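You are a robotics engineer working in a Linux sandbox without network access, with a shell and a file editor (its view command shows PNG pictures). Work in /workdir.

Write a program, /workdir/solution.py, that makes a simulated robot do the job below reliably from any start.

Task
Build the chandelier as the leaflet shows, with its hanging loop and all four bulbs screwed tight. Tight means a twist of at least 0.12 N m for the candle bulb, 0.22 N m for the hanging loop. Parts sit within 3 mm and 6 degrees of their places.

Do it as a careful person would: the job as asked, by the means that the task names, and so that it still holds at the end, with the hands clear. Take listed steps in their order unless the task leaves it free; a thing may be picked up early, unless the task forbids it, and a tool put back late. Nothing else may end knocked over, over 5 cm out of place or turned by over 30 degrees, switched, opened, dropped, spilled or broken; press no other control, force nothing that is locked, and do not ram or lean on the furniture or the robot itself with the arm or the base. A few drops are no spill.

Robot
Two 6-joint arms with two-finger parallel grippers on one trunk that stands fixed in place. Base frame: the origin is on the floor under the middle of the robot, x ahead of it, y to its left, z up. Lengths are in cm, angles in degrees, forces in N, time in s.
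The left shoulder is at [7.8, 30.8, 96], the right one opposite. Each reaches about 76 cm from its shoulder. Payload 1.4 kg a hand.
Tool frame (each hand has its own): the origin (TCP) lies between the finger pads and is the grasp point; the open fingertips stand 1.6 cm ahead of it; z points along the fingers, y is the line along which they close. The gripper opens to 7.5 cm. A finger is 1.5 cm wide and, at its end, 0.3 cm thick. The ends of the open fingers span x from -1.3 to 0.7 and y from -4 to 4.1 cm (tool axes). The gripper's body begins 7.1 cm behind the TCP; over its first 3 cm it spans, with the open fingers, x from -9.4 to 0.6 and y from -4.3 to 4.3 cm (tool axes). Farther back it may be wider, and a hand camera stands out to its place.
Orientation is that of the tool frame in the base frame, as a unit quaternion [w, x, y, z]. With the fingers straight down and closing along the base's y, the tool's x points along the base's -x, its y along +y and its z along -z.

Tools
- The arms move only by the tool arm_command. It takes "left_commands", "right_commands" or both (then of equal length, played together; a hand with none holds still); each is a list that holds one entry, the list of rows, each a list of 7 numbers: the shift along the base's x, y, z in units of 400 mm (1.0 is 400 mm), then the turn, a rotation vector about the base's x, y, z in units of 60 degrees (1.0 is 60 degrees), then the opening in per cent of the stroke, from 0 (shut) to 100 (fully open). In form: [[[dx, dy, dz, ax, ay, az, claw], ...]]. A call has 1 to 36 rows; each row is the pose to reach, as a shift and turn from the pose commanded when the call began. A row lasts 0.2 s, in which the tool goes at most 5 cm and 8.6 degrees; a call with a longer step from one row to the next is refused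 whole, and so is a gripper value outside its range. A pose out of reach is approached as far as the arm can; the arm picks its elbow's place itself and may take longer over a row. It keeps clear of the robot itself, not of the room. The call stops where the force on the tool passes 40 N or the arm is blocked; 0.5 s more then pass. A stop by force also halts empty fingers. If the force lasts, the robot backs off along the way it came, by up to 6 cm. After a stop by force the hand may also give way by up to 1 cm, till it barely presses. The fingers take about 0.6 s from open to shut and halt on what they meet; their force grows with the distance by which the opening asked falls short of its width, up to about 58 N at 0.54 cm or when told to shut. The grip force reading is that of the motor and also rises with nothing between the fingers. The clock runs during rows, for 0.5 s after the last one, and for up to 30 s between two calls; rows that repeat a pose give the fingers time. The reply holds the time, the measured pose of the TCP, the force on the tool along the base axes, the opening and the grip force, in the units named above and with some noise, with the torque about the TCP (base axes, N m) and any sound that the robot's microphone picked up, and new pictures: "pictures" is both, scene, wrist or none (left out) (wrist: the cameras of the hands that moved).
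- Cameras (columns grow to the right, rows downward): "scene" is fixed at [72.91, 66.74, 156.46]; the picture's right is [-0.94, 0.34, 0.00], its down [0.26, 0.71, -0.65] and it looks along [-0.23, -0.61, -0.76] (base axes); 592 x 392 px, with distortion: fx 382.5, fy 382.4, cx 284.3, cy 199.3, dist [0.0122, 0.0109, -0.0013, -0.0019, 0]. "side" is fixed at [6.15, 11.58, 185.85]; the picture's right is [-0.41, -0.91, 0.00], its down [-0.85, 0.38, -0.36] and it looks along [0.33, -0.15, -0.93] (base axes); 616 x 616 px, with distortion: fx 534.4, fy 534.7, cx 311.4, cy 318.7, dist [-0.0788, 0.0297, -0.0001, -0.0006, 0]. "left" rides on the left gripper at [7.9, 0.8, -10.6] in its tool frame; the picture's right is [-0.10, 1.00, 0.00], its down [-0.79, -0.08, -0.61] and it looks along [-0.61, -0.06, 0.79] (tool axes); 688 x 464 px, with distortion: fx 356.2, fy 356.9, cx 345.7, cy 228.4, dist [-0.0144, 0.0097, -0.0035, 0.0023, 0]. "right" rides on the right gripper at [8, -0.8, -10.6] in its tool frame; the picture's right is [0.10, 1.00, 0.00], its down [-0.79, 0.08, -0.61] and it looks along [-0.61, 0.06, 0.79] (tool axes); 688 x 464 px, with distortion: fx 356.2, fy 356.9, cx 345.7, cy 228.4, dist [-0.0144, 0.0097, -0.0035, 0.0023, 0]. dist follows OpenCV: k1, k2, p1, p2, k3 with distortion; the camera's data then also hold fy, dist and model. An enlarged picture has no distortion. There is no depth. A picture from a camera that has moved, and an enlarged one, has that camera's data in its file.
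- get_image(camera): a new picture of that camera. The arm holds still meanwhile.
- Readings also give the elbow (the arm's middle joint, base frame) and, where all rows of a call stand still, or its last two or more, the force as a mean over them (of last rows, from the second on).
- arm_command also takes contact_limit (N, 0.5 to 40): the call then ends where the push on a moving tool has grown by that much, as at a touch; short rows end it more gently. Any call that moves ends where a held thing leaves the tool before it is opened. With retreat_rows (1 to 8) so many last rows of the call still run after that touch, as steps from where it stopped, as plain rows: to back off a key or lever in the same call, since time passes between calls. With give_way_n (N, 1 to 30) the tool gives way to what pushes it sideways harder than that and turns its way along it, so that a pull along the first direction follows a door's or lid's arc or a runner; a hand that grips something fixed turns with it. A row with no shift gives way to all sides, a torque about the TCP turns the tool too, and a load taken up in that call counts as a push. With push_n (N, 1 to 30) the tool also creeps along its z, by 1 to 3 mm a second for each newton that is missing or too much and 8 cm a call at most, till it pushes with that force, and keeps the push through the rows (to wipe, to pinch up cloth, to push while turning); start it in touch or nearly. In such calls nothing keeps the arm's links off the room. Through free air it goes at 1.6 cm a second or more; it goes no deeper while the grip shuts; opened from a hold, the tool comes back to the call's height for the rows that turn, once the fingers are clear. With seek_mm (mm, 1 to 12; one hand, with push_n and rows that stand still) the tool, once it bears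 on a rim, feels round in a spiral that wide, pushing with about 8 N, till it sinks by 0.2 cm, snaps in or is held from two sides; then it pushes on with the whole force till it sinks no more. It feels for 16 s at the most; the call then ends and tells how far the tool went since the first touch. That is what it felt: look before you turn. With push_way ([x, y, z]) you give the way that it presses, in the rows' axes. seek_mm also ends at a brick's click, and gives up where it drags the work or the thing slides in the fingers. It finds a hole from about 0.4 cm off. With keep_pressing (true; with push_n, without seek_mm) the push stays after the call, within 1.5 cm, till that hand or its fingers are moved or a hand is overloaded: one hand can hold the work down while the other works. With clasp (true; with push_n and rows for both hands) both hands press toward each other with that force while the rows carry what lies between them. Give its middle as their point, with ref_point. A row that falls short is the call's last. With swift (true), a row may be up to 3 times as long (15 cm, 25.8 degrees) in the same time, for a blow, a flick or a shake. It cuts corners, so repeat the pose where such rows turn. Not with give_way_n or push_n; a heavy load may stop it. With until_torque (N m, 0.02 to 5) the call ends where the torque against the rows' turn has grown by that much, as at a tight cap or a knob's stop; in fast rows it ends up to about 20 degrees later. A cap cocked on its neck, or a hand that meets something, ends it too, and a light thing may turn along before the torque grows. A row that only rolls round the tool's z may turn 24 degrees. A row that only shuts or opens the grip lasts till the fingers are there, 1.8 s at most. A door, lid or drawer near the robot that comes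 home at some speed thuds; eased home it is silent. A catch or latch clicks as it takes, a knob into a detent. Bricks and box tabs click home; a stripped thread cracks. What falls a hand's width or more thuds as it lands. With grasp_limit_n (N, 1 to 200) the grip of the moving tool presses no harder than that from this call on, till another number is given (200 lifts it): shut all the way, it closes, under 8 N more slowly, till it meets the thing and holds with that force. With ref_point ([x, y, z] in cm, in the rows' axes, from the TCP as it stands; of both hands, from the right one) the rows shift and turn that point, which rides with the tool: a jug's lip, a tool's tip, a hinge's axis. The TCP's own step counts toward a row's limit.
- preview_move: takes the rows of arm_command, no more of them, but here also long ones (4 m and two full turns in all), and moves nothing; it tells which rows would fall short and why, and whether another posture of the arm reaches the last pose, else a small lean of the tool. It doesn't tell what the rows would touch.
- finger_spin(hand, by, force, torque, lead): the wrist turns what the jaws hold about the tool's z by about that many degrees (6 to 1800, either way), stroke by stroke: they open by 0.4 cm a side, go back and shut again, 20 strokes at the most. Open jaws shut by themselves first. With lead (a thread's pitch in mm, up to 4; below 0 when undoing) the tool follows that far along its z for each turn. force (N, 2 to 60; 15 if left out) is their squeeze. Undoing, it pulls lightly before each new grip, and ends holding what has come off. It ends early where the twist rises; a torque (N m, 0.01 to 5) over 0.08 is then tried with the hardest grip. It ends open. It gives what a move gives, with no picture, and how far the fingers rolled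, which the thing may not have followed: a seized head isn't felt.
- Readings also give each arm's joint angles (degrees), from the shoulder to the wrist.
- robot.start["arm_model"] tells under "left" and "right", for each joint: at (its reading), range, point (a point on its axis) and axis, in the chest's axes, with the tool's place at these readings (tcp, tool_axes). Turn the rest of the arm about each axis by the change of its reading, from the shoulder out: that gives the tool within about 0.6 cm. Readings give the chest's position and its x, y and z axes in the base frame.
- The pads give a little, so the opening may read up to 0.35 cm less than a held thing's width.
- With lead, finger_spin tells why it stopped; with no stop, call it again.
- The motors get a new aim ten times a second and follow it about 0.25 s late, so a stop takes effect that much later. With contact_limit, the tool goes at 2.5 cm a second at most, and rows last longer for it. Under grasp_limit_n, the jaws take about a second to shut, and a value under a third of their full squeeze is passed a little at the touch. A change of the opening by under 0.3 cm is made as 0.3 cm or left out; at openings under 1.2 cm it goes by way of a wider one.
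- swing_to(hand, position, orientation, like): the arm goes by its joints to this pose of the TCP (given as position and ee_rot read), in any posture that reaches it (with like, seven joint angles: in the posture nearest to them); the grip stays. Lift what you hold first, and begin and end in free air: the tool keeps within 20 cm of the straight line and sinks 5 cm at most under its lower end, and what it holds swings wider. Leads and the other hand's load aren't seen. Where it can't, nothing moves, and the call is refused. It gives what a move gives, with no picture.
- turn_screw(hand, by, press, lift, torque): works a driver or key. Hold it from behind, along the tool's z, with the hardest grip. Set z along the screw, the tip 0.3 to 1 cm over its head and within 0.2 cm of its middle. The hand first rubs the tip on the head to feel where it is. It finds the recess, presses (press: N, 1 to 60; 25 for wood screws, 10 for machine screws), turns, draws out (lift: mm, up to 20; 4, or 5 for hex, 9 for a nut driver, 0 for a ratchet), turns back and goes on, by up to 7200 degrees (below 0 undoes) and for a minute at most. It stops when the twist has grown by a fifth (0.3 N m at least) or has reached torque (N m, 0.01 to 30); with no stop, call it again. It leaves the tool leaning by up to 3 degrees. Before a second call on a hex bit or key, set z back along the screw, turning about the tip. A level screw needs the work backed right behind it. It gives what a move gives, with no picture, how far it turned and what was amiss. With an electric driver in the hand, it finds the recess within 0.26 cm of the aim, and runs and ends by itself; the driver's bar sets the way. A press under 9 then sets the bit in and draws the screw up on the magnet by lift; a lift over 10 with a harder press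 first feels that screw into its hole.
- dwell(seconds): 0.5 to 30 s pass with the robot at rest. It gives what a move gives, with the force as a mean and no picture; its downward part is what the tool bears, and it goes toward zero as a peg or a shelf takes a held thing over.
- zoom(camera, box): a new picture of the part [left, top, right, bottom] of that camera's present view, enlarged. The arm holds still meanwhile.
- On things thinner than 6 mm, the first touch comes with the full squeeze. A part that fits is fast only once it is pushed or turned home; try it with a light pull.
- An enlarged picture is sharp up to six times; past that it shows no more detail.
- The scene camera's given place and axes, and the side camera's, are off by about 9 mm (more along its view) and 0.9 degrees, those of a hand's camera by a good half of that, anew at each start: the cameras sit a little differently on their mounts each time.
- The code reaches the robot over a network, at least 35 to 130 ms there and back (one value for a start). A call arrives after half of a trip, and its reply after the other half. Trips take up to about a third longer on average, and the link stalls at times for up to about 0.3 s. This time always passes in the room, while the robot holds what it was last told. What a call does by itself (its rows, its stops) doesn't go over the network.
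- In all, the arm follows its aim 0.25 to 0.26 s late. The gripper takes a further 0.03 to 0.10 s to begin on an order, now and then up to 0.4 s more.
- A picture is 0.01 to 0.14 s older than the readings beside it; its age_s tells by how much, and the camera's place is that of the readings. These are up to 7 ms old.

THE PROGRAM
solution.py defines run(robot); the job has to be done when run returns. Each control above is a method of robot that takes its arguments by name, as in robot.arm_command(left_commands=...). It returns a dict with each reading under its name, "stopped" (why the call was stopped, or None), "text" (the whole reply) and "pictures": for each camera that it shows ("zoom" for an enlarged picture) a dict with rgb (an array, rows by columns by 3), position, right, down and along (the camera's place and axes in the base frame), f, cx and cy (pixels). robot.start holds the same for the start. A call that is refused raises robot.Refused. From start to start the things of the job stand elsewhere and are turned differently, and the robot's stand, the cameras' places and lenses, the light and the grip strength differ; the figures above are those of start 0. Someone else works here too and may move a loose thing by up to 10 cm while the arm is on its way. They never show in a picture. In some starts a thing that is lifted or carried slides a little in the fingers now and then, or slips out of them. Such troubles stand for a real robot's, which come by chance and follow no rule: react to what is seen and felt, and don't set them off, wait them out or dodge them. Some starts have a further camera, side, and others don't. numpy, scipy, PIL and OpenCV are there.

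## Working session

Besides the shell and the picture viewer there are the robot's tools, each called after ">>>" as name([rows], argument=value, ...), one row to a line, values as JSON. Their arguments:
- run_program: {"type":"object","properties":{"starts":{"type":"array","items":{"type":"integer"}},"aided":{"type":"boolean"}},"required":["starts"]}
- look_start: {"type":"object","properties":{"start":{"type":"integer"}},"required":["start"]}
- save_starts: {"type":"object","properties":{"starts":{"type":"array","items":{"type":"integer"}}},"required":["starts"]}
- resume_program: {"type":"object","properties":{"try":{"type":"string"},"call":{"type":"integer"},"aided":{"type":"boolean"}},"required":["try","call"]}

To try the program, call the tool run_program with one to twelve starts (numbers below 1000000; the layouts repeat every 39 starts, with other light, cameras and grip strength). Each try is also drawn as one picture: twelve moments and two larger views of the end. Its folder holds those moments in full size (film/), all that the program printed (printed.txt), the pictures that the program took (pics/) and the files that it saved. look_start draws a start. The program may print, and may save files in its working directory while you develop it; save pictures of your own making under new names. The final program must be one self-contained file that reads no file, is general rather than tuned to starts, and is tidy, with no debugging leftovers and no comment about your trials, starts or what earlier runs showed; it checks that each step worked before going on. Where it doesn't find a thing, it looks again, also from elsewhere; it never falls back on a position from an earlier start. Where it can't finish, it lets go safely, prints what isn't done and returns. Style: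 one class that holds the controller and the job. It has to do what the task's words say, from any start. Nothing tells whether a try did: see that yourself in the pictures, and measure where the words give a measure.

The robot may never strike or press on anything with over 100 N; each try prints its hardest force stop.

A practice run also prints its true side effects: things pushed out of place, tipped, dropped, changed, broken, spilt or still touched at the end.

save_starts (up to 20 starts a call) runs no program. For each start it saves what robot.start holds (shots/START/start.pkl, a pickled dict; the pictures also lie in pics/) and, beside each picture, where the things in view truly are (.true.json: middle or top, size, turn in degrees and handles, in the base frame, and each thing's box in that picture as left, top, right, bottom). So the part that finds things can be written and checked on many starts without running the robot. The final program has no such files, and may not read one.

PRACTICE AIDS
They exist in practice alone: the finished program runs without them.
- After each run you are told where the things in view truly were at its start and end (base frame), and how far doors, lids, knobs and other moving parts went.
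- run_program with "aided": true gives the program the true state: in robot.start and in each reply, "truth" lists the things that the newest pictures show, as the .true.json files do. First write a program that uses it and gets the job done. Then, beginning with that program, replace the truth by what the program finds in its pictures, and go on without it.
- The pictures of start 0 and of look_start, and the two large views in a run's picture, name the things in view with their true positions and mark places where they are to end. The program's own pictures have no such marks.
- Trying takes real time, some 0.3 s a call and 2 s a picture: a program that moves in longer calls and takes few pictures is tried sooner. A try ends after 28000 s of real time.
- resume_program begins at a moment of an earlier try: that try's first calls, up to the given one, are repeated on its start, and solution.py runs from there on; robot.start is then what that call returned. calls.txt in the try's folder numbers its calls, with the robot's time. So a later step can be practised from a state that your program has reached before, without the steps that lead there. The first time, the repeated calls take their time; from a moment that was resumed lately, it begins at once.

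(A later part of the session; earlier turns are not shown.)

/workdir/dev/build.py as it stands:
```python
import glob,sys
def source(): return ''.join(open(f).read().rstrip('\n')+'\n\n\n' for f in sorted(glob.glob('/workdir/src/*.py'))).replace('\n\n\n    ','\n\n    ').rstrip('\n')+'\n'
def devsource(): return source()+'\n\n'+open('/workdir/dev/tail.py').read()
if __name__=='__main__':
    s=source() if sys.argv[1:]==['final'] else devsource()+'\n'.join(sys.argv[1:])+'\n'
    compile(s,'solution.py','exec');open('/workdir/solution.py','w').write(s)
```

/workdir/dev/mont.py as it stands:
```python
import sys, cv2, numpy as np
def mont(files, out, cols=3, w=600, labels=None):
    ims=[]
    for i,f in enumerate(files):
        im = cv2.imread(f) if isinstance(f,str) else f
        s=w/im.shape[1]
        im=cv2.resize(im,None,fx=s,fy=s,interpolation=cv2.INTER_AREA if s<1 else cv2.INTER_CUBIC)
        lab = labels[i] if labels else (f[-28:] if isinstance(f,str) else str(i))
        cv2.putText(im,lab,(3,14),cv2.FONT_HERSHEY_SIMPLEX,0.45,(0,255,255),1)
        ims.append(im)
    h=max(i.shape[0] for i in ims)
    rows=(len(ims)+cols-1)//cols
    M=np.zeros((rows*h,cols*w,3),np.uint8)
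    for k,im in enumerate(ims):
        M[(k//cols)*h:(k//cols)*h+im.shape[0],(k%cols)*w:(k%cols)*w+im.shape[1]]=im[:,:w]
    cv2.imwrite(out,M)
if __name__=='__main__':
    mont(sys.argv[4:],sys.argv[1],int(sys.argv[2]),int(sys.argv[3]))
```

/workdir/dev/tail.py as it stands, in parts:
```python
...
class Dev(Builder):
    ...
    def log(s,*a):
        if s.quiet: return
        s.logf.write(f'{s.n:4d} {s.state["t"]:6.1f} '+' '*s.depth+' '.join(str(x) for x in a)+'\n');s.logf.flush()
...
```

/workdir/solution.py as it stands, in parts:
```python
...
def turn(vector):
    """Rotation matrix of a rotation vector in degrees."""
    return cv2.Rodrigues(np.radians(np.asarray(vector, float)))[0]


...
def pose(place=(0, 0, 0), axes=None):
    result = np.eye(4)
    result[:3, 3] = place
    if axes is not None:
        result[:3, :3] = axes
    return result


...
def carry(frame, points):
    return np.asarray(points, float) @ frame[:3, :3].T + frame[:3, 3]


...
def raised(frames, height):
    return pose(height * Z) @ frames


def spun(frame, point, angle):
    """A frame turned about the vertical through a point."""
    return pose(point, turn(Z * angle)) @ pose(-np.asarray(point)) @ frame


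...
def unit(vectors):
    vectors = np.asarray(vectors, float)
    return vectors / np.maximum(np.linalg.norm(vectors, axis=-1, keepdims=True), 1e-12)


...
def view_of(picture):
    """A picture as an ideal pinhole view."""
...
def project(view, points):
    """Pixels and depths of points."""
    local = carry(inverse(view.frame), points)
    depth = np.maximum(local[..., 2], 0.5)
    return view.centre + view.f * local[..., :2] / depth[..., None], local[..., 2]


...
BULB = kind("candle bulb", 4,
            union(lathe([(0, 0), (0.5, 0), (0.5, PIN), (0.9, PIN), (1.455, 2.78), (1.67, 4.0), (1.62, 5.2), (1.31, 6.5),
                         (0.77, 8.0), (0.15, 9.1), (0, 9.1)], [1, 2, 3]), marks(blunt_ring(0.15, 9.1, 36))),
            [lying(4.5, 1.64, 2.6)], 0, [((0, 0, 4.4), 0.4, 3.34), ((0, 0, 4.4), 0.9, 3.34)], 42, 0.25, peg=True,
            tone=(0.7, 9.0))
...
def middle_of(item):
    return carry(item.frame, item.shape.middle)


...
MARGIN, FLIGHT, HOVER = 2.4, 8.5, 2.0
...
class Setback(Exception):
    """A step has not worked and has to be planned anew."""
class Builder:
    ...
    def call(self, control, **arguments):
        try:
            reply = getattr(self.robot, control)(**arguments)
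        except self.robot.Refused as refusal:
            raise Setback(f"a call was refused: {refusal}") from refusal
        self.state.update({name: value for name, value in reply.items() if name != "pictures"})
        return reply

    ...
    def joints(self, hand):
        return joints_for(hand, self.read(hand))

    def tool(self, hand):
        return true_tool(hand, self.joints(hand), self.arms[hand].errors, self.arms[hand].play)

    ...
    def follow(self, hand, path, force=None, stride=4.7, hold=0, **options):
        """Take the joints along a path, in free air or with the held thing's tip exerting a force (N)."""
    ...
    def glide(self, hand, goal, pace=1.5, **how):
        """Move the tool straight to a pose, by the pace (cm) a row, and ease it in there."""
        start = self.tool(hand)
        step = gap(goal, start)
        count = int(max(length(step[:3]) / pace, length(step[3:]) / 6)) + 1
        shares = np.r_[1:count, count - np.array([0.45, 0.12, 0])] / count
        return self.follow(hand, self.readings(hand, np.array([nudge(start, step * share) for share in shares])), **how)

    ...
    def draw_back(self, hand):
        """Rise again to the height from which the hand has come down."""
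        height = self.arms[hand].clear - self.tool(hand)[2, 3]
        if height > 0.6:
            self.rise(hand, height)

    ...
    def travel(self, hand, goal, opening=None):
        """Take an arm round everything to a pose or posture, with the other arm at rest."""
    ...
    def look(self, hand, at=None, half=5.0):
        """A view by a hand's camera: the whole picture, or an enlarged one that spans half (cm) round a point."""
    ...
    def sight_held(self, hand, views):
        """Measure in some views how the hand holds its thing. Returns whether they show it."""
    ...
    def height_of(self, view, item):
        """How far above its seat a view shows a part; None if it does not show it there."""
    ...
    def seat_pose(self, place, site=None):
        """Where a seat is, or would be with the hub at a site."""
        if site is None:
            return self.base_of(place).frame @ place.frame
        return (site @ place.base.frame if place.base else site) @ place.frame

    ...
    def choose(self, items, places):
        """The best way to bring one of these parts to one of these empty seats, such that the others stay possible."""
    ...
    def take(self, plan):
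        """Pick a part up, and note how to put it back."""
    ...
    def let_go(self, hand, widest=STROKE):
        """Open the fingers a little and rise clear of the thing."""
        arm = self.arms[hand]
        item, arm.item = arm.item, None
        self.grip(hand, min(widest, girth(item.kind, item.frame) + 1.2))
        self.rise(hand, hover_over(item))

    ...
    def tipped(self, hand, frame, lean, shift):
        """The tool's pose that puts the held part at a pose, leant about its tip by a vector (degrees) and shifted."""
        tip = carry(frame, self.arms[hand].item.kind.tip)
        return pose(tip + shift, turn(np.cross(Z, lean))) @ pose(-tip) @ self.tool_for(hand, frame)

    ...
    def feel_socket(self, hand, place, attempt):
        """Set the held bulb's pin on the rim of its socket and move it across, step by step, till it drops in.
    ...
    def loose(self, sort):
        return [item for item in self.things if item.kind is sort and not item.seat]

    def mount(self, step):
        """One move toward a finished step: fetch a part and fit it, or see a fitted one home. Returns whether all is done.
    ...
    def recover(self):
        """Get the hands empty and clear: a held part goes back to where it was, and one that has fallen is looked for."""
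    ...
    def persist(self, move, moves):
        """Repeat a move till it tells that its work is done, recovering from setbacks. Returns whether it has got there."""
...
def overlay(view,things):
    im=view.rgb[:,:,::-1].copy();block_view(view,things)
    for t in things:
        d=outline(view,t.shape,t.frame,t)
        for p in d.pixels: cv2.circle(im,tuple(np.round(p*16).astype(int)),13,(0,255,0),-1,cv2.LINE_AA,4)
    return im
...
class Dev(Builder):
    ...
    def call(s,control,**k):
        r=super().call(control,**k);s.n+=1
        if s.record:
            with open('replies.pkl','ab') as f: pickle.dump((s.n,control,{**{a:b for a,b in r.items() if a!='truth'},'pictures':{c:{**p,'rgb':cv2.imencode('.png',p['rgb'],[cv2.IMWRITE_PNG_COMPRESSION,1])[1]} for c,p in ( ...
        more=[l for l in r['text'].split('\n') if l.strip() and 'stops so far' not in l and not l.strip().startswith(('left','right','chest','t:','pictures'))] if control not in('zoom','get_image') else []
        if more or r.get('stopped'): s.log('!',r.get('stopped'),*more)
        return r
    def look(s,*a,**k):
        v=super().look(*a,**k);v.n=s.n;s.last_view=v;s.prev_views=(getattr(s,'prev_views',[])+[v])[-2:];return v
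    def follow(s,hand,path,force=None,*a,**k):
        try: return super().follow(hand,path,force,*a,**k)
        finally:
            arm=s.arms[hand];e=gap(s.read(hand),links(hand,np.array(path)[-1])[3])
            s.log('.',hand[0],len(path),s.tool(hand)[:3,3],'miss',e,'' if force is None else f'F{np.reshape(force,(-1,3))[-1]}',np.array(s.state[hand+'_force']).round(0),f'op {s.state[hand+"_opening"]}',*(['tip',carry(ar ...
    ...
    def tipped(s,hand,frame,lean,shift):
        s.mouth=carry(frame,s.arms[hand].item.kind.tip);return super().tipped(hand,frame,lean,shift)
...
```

```bash
cd /workdir/dev; cat > fl.sh <<'EOF'
#!/bin/bash
# fl.sh run from to : only motion lines
awk -v a=$2 -v b=$3 '$1>=a && $1<=b' /workdir/runs/$1/log.txt | grep -e ' \. [lr] ' -e ' ! ' -e 'grip' | sed -E 's/ +/ /g; s/\[ /[/g; s/ \]/]/g; s/([ [-])0\./\1./g; s/^ ?([0-9]+) [0-9.]+ \./\1/' | cut -c1-${W:-190}
EOF
chmod +x fl.sh; for a in "32 807 815" "38 624 633" "35 957 964" "32 721 728"; do set -- $a; echo == $1; W=175 ./fl.sh 032_start$1 $2 $3; done; cd ..; python dev/mont.py /tmp/m.png 1 1376 runs/032_start32/v0806_aim_at.jpg runs/032_start38/v0623_aim_at.jpg runs/032_start35/v0956_aim_at.jpg
```

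```text
== 32
807 l 9 [26.66 14.33 93.26] miss [-.06 .06 . .24 .13 -.12] [-1. 1. .] op 3.19 tip [-16.99 18.57 1.75]
808 l 7 [26.66 14.27 92.16] miss [-.02 -.05 .14 -.24 .02 .19] [2. 1. -.] op 3.19 tip [.15 .5 .64]
809 l 8 [26.69 14.23 91.49] miss [.01 -.09 .42 -.22 -.09 .14] F[-. -. -1.2] [-. 1. 6.] op 3.19 tip [.19 .47 -.03]
810 l 7 [26.45 13.91 91.3] miss [-.12 -.08 .11 -.28 .21 -.46] F[-.23 -.77 -1.2] [1. 1. 2.] op 3.19 tip [-.07 .13 -.22]
811 l 4 [26.41 13.69 91.13] miss [-.1 -.06 -.06 -.08 .3 .03] F[-.23 -.77 -1.2] [. 1. 2.] op 3.19 tip [-.13 -.06 -.4]
812 l 10 [26.48 13.99 91.01] miss [-.09 -.3 .34 -1.63 .19 .07] F[. . -1.2] [-1. -2. 2.] op 3.19 tip [-.14 -.42 -.48]
813 l 20 [26.58 14.08 91.] miss [-.07 -.31 .33 -1.33 .4 -.04] F[-. -. -1.5] [2. -. .] op 3.19 tip [-.1 -.43 .34]
814 l 1 [26.5 13.94 91.05] miss [-.08 -.14 .05 -.25 -.24 -.24] F[-. -. -.5] [-. -1. -2.] op 3.19 tip [-.08 -.5 .39]
 815 1644.2 ! None heard: thud
 815 1644.2 -> grip 4.60 
== 38
624 r 3 [41.67 -10.96 92.78] miss [-.21 -.04 -.17 .06 .62 .11] [-1. 1. 1.] op 3.2 tip [17.46 .88 1.72]
625 r 7 [41.98 -11. 91.78] miss [.01 .03 .26 .49 -.27 -.18] [1. -2. -1.] op 3.2 tip [-.04 -.36 .75]
626 r 9 [42.01 -10.96 91.28] miss [.06 .07 .71 .63 -.54 -.14] F[-. -. -1.2] [-. -1. 5.] op 3.2 tip [.11 -.48 .25]
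627 r 7 [41.93 -10.58 91.26] miss [-.01 .1 .28 .84 -.15 .03] F[-.03 .8 -1.2] [2. -1. 2.] op 3.2 tip [. -.08 .23]
628 r 6 [41.9 -10.24 91.17] miss [-.05 .19 .19 .95 -.04 -.03] F[-.03 .8 -1.2] [1. -2. 3.] op 3.2 tip [-.04 .27 .14]
629 r 5 [41.88 -10.02 90.91] miss [-.06 .16 -.07 .04 .15 .05] F[-.03 .8 -1.2] [-1. -. 1.] op 3.2 tip [-.08 .41 -.12]
630 r 10 [41.97 -10.5 90.86] miss [.07 .15 .42 .87 -.7 .07] F[. . -1.2] [. 1. 2.] op 3.2 tip [.13 .46 -.12]
631 r 20 [42.03 -10.55 90.7] miss [.08 .19 .26 .76 -1.25 .13] F[-. -. -1.5] [2. 1. 3.] op 3.2 tip [.18 .25 .26]
632 r 1 [41.96 -10.53 90.71] miss [-.07 .02 .02 .48 -.42 .2] F[-. -. -.5] [. -. 1.] op 3.2 tip [.21 .18 .29]
 633 1264.7 -> grip 4.49 
== 35
957 r 3 [46.42 13.97 92.6] miss [-.06 .08 -.02 -.07 .24 .16] [6. 3. -1.] op 3.19 tip [-.11 .75 1.86]
958 r 7 [46.2 13.61 91.23] miss [.03 .05 -.08 .25 .17 .2] [-13. -6. -.] op 3.19 tip [.19 -.41 .42]
959 r 7 [46.22 13.58 90.84] miss [.05 -.01 .48 .01 -.37 .06] F[-. -. -1.2] [2. 1. 2.] op 3.19 tip [.33 -.54 .03]
960 r 7 [45.85 14. 90.91] miss [-.18 .1 .37 -.14 -.08 .3] F[-.33 .73 -1.2] [1. -. -.] op 3.19 tip [-.07 -.13 .1]
961 r 6 [45.77 14.28 90.38] miss [-.16 .16 -.15 .13 .23 .33] F[-.33 .73 -1.2] [-4. -2. 1.] op 3.19 tip [-.18 .17 -.43]
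962 r 9 [46.04 13.89 90.2] miss [-.09 .25 .25 .47 -1.15 .07] F[. . -1.2] [. 2. .] op 3.19 tip [.03 .25 -.54]
963 r 1 [46.01 13.9 90.25] miss [-.03 .02 .06 .54 -.63 .25] F[-. -. -.5] [-6. -1. -.] op 3.19 tip [-.02 .36 -.47]
 964 1970.1 -> grip 4.51 
== 32
721 r 13 [43.52 -5.18 93.33] miss [-.08 -.07 .07 -.25 .22 .3] [-5. -1. .] op 3.15 tip [17.22 -.45 1.97]
722 r 7 [43.79 -5.29 92.22] miss [.14 .14 .32 .49 -.54 -.12] [1. -. -2.] op 3.15 tip [.29 -.41 .84]
723 r 9 [43.64 -5.31 91.45] miss [-.02 .11 .51 .33 -.38 .07] F[-. -. -1.2] [. -1. 4.] op 3.15 tip [.13 -.44 .07]
724 r 6 [43.55 -4.94 91.33] miss [-.04 .14 .18 .33 -.15 .43] F[-.17 .78 -1.2] [-4. -1. 1.] op 3.15 tip [.02 -.08 -.05]
725 r 5 [43.56 -4.71 91.12] miss [.01 .13 -.04 .41 .07 .01] F[-.17 .78 -1.2] [-1. -1. 1.] op 3.15 tip [-. .16 -.26]
 726 1459.9 ! stopped in row 2 (right hand): the force on the tool passed its limit at 40 N (the readings are from after the stop); the commanded pose is now the measured one 
726 r 10 [43.52 -4.63 91.09] miss [-.17 .52 .52 -6.03 -1.46 .37] F[. . -1.2] [-2. 1. -.] op 3.15 tip [.08 .09 -.29]
727 r 11 [43.77 -5.09 90.75] miss [.03 .32 .15 .7 -.28 .21] F[. . -1.2] [-. 3. 2.] op 3.15 tip [.03 .53 -.56]
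728 r 1 [43.75 -5.02 90.77] miss [.01 .03 .02 .41 .28 .08] F[-. -. -.5] [. -. 2.] op 3.15 tip [.09 .47 -.54]
```

View /tmp/m.png

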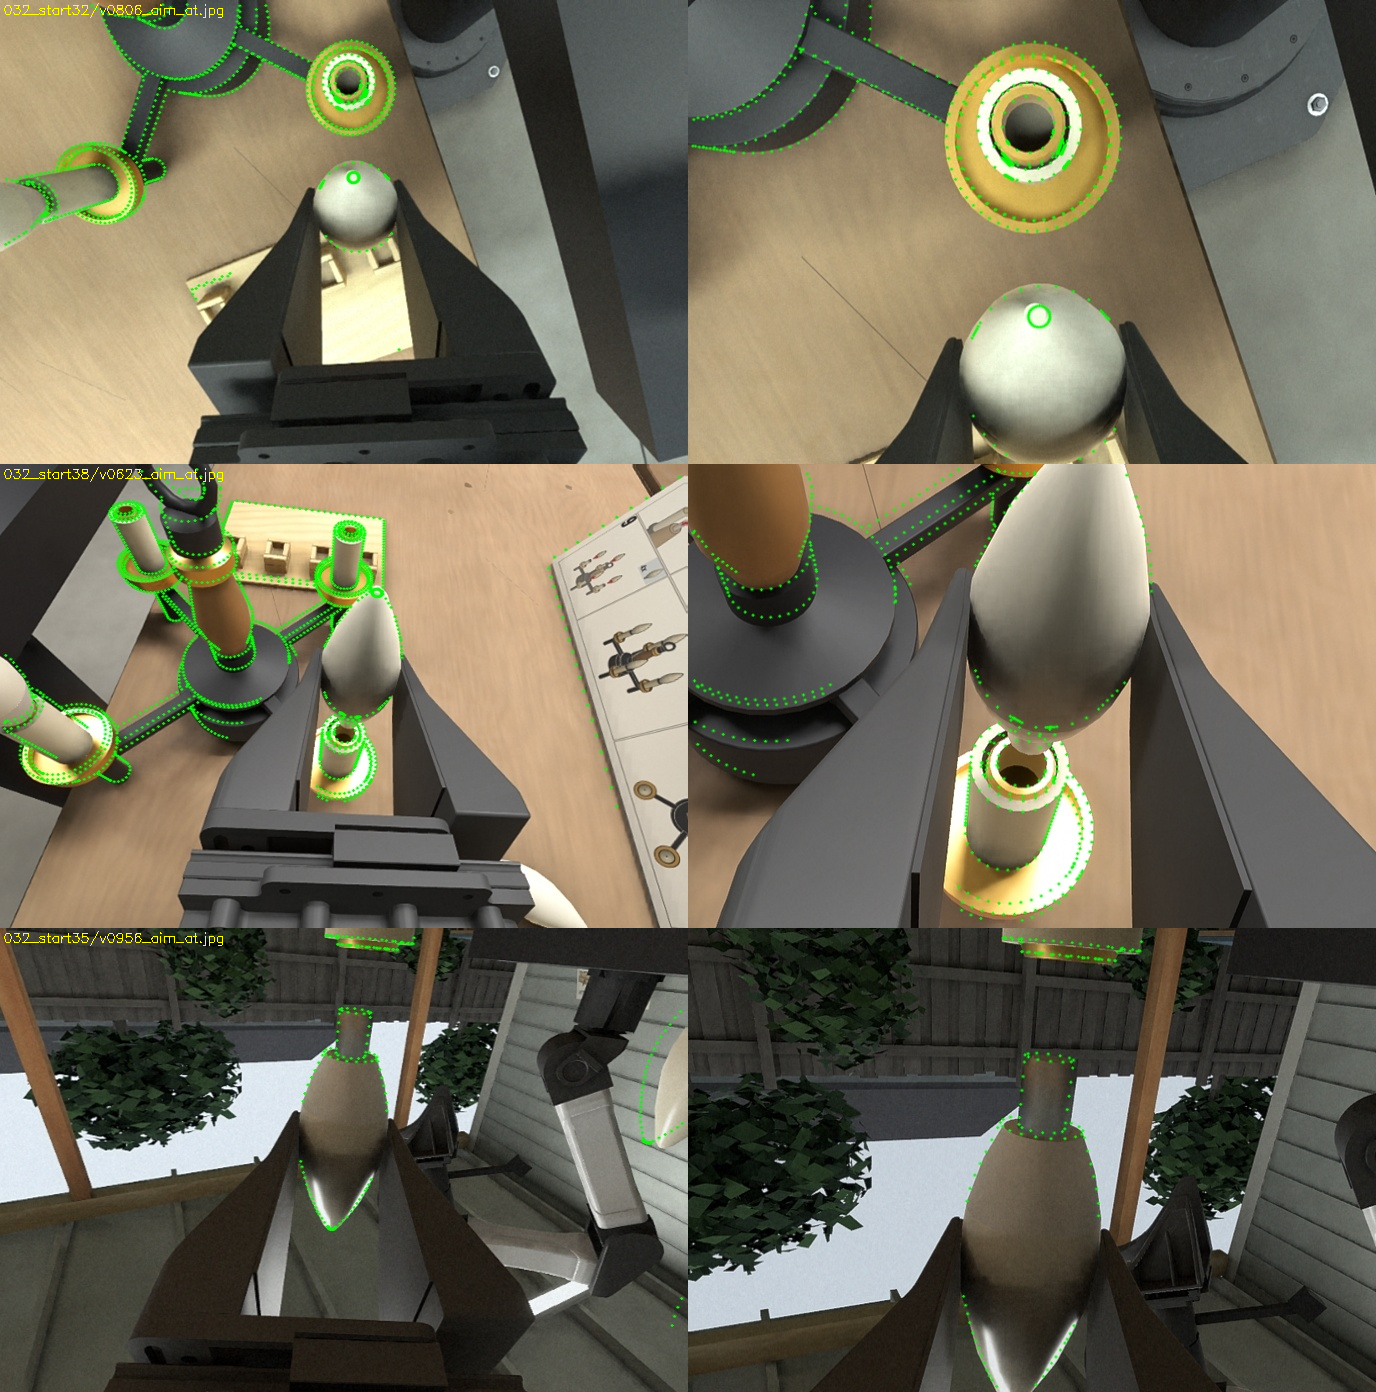

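```bash
cd /workdir/runs; for r in 030_start* 032_start*; do echo -n "$r:$(grep -m1 -e '-> choose {.*item=arm' $r/log.txt | awk '{print $1}') "; done; echo; cd ../dev; W=150 ./fl.sh 032_start62 686 692; grep -m2 'forearm' ../runs/032_start35/log.txt | cut -c1-260
```

```text
030_start20:97 030_start21:97 030_start22:96 030_start23:81 030_start24:109 030_start25:109 030_start26:68 030_start27:124 030_start28:81 030_start29:83 030_start30:81 030_start31:54 032_start32:109 032_start33:81 032_start34:96 032_start35:142 032_start36:121 032_start37:121 032_start38:82 032_start61:96 032_start62:82 032_start65:68 032_start67:81 032_start70:54 
686 r 7 [47.49 -4.49 90.95] miss [-.12 .05 .29 .4 -.07 .38] F[-.21 .77 -1.2] [-2. -1. 2.] op 3.16 tip [-.07 -.13 .09]
687 r 6 [47.55 -4.06 90.67] miss [. .24 .01 .15 -.11 .11] F[-.21 .77 -1.2] [-4. -1. -.] op 3.16 tip [. .25 -.19]
 688 1346.2 ! stopped in row 5 (right hand): the force on the tool passed its limit at 40 N (the readings are from after the stop); the commanded pose
688 r 10 [47.6 -4. 90.59] miss [-.09 .52 .46 -3.8 -1.25 .26] F[. . -1.2] [1. 1. -.] op 3.16 tip [.12 .33 -.27]
 689 1347.2 ! stopped in row 3 (right hand): the force on the tool passed its limit at 40 N (the readings are from after the stop); the commanded pose
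689 r 10 [47.59 -3.99 90.54] miss [-.1 .54 .4 -3.11 -1.16 .34] F[. . -1.2] [. . 1.] op 3.16 tip [-.03 .6 -.32]
 690 1348.0 -> grip 3.16 
691 r 4 [47.65 -4.04 92.6] miss [.06 -.06 -.16 . -. -.] [-1. -. -2.] op 3.16 tip [.03 .54 1.74]
692 r 21 [47.09 -50.67 79.78] miss [-.24 .01 -.3 .12 .05 -.45] [4. -1. -2.] op 3.16 tip [4.03 -46.29 -6.62]
 898 1821.0    ! None the right forearm leant on something, up to 16 N
 899 1825.8     ! None the right forearm leant on something, up to 18 N
```

```bash
cd /workdir/dev; cat > exp1.py <<'EOF'
def scene_shot(b,point,tag):
    for cam in ('scene',):
        v=view_of(b.robot.start['pictures'][cam]);px,d=project(v,point);sp=v.size*(7.5*v.f/d/v.size[1]);px=np.clip(px,sp,v.size-sp)
        r=b.call('zoom',camera=cam,box=[round(x) for x in np.r_[px-sp,px+sp]]);cv2.imwrite(f'x{b.n:04d}_{tag}.jpg',r['pictures']['zoom']['rgb'][:,:,::-1])
def lean_now(b,hand,tag):
    arm=b.arms[hand];keep=arm.held;v=b.look(hand,middle_of(arm.item),6.0);ok=b.sight_held(hand,[v])
    b.log('X',tag,'lean seen',np.degrees(np.arcsin((b.tool(hand)@arm.held)[:2,2])),'assumed',np.degrees(np.arcsin((b.tool(hand)@keep)[:2,2])),ok)
    cv2.imwrite(f'w{b.n:04d}_{tag}.jpg',overlay(v,[arm.item]));arm.held=keep;arm.item.frame=b.tool(hand)@keep
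def trial(b,variant):
    places=[p for p in b.steps[7] if p.base.part and not p.part]
    plan=b.choose(b.loose(BULB),places);hand,place,item=plan.hand,plan.seat,plan.item
    b.take(plan);b.travel(hand,raised(b.seat_pose(place)@pose(axes=turn(Z*plan.yaw))@plan.grasp,place.mouth+HOVER))
    for attempt in range(3):
        frame=b.feel_socket(hand,place,attempt)
        if frame is not None: break
        b.draw_back(hand)
    else: raise Setback('not in')
    mouth=raised(frame,place.mouth);way=unit(np.cross(b.tool(hand)[:3,1],Z));way*=np.copysign(1,way@b.tool(hand)[:3,:3]@(0.3,0,1))
    def rel(tag): b.log('X',variant,tag,'tip',(carry(item.frame,BULB.tip)-mouth[:3,3])@np.c_[way,np.cross(Z,way),Z],'lean',round(float(np.degrees(np.arcsin(item.frame[:3,2]@way))),1),np.array(b.state[hand+'_force']).round(0),np.array(b.state[hand+'_torque']))
    def go(goal,force,tag,pace=0.1):
        try: b.glide(hand,goal,pace,force=force)
        except Setback as e: b.log('X stop',tag)
        rel(tag)
    def pull(tag):
        here=b.tool(hand);go(raised(here,0.5),1.0*Z,'pull '+tag);go(raised(here,-0.15),-1.0*Z,'down')
    def twist(angle):
        here=b.tool(hand);go(raised(spun(here,middle_of(item),-angle),-0.15),-1.2*Z,f'twist{angle}',0.1)
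    rel('in');lean_now(b,hand,'in');scene_shot(b,mouth[:3,3]+3*Z,'in')
    if variant==0: pull('plain');twist(30);pull('turned')
    if variant==1: twist(12);pull('turned');twist(25);pull('turned')
    if variant in (2,3):
        here=b.tool(hand);s=1 if variant==2 else -1
        go(pose(s*0.7*way-0.1*Z)@here,s*1.0*way-1.0*Z,'push');lean_now(b,hand,'push');scene_shot(b,mouth[:3,3]+3*Z,'push')
        go(pose(s*1.4*way-0.1*Z)@here,s*1.0*way-1.0*Z,'push2');lean_now(b,hand,'push2');scene_shot(b,mouth[:3,3]+3*Z,'push2')
        go(raised(here,-0.1),-1.0*Z,'back');lean_now(b,hand,'back')
    if variant in (4,5):
        here=b.tool(hand);lean=6 if variant==4 else 10
        go(b.tipped(hand,item.frame,lean*way,-0.15*Z),-1.0*Z,'leant');lean_now(b,hand,'leant');scene_shot(b,mouth[:3,3]+3*Z,'leant')
    b.follow(hand,[b.joints(hand)],-0.5*Z,0.3);b.let_go(hand)
    item.frame=raised(b.seat_pose(place),plan.drop);item.seat,place.part=place,item
    b.log('X',variant,'released',b.height_of(b.look(hand),item));scene_shot(b,mouth[:3,3]+3*Z,'out')
def build(b):
    b.persist(b.survey,3)
    b.persist(lambda:(b.mount(b.steps[0]),sum(p.done for p in b.steps[0])>=3)[1],30)
    k=int(os.getcwd().split('start')[-1]) if 'start' in os.getcwd() else int(abs(b.state['t'])*7)
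    for j in range(3):
        try: b.recover();trial(b,(k//39+k+2*j+(j>1))%6)
        except Setback as e: b.log('X setback',e)
Dev.build=build
EOF
cd ..; python dev/build.py "$(cat dev/exp1.py)"; tail -3 solution.py
```

```text
        try: b.recover();trial(b,(k//39+k+2*j+(j>1))%6)
        except Setback as e: b.log('X setback',e)
Dev.build=build
```

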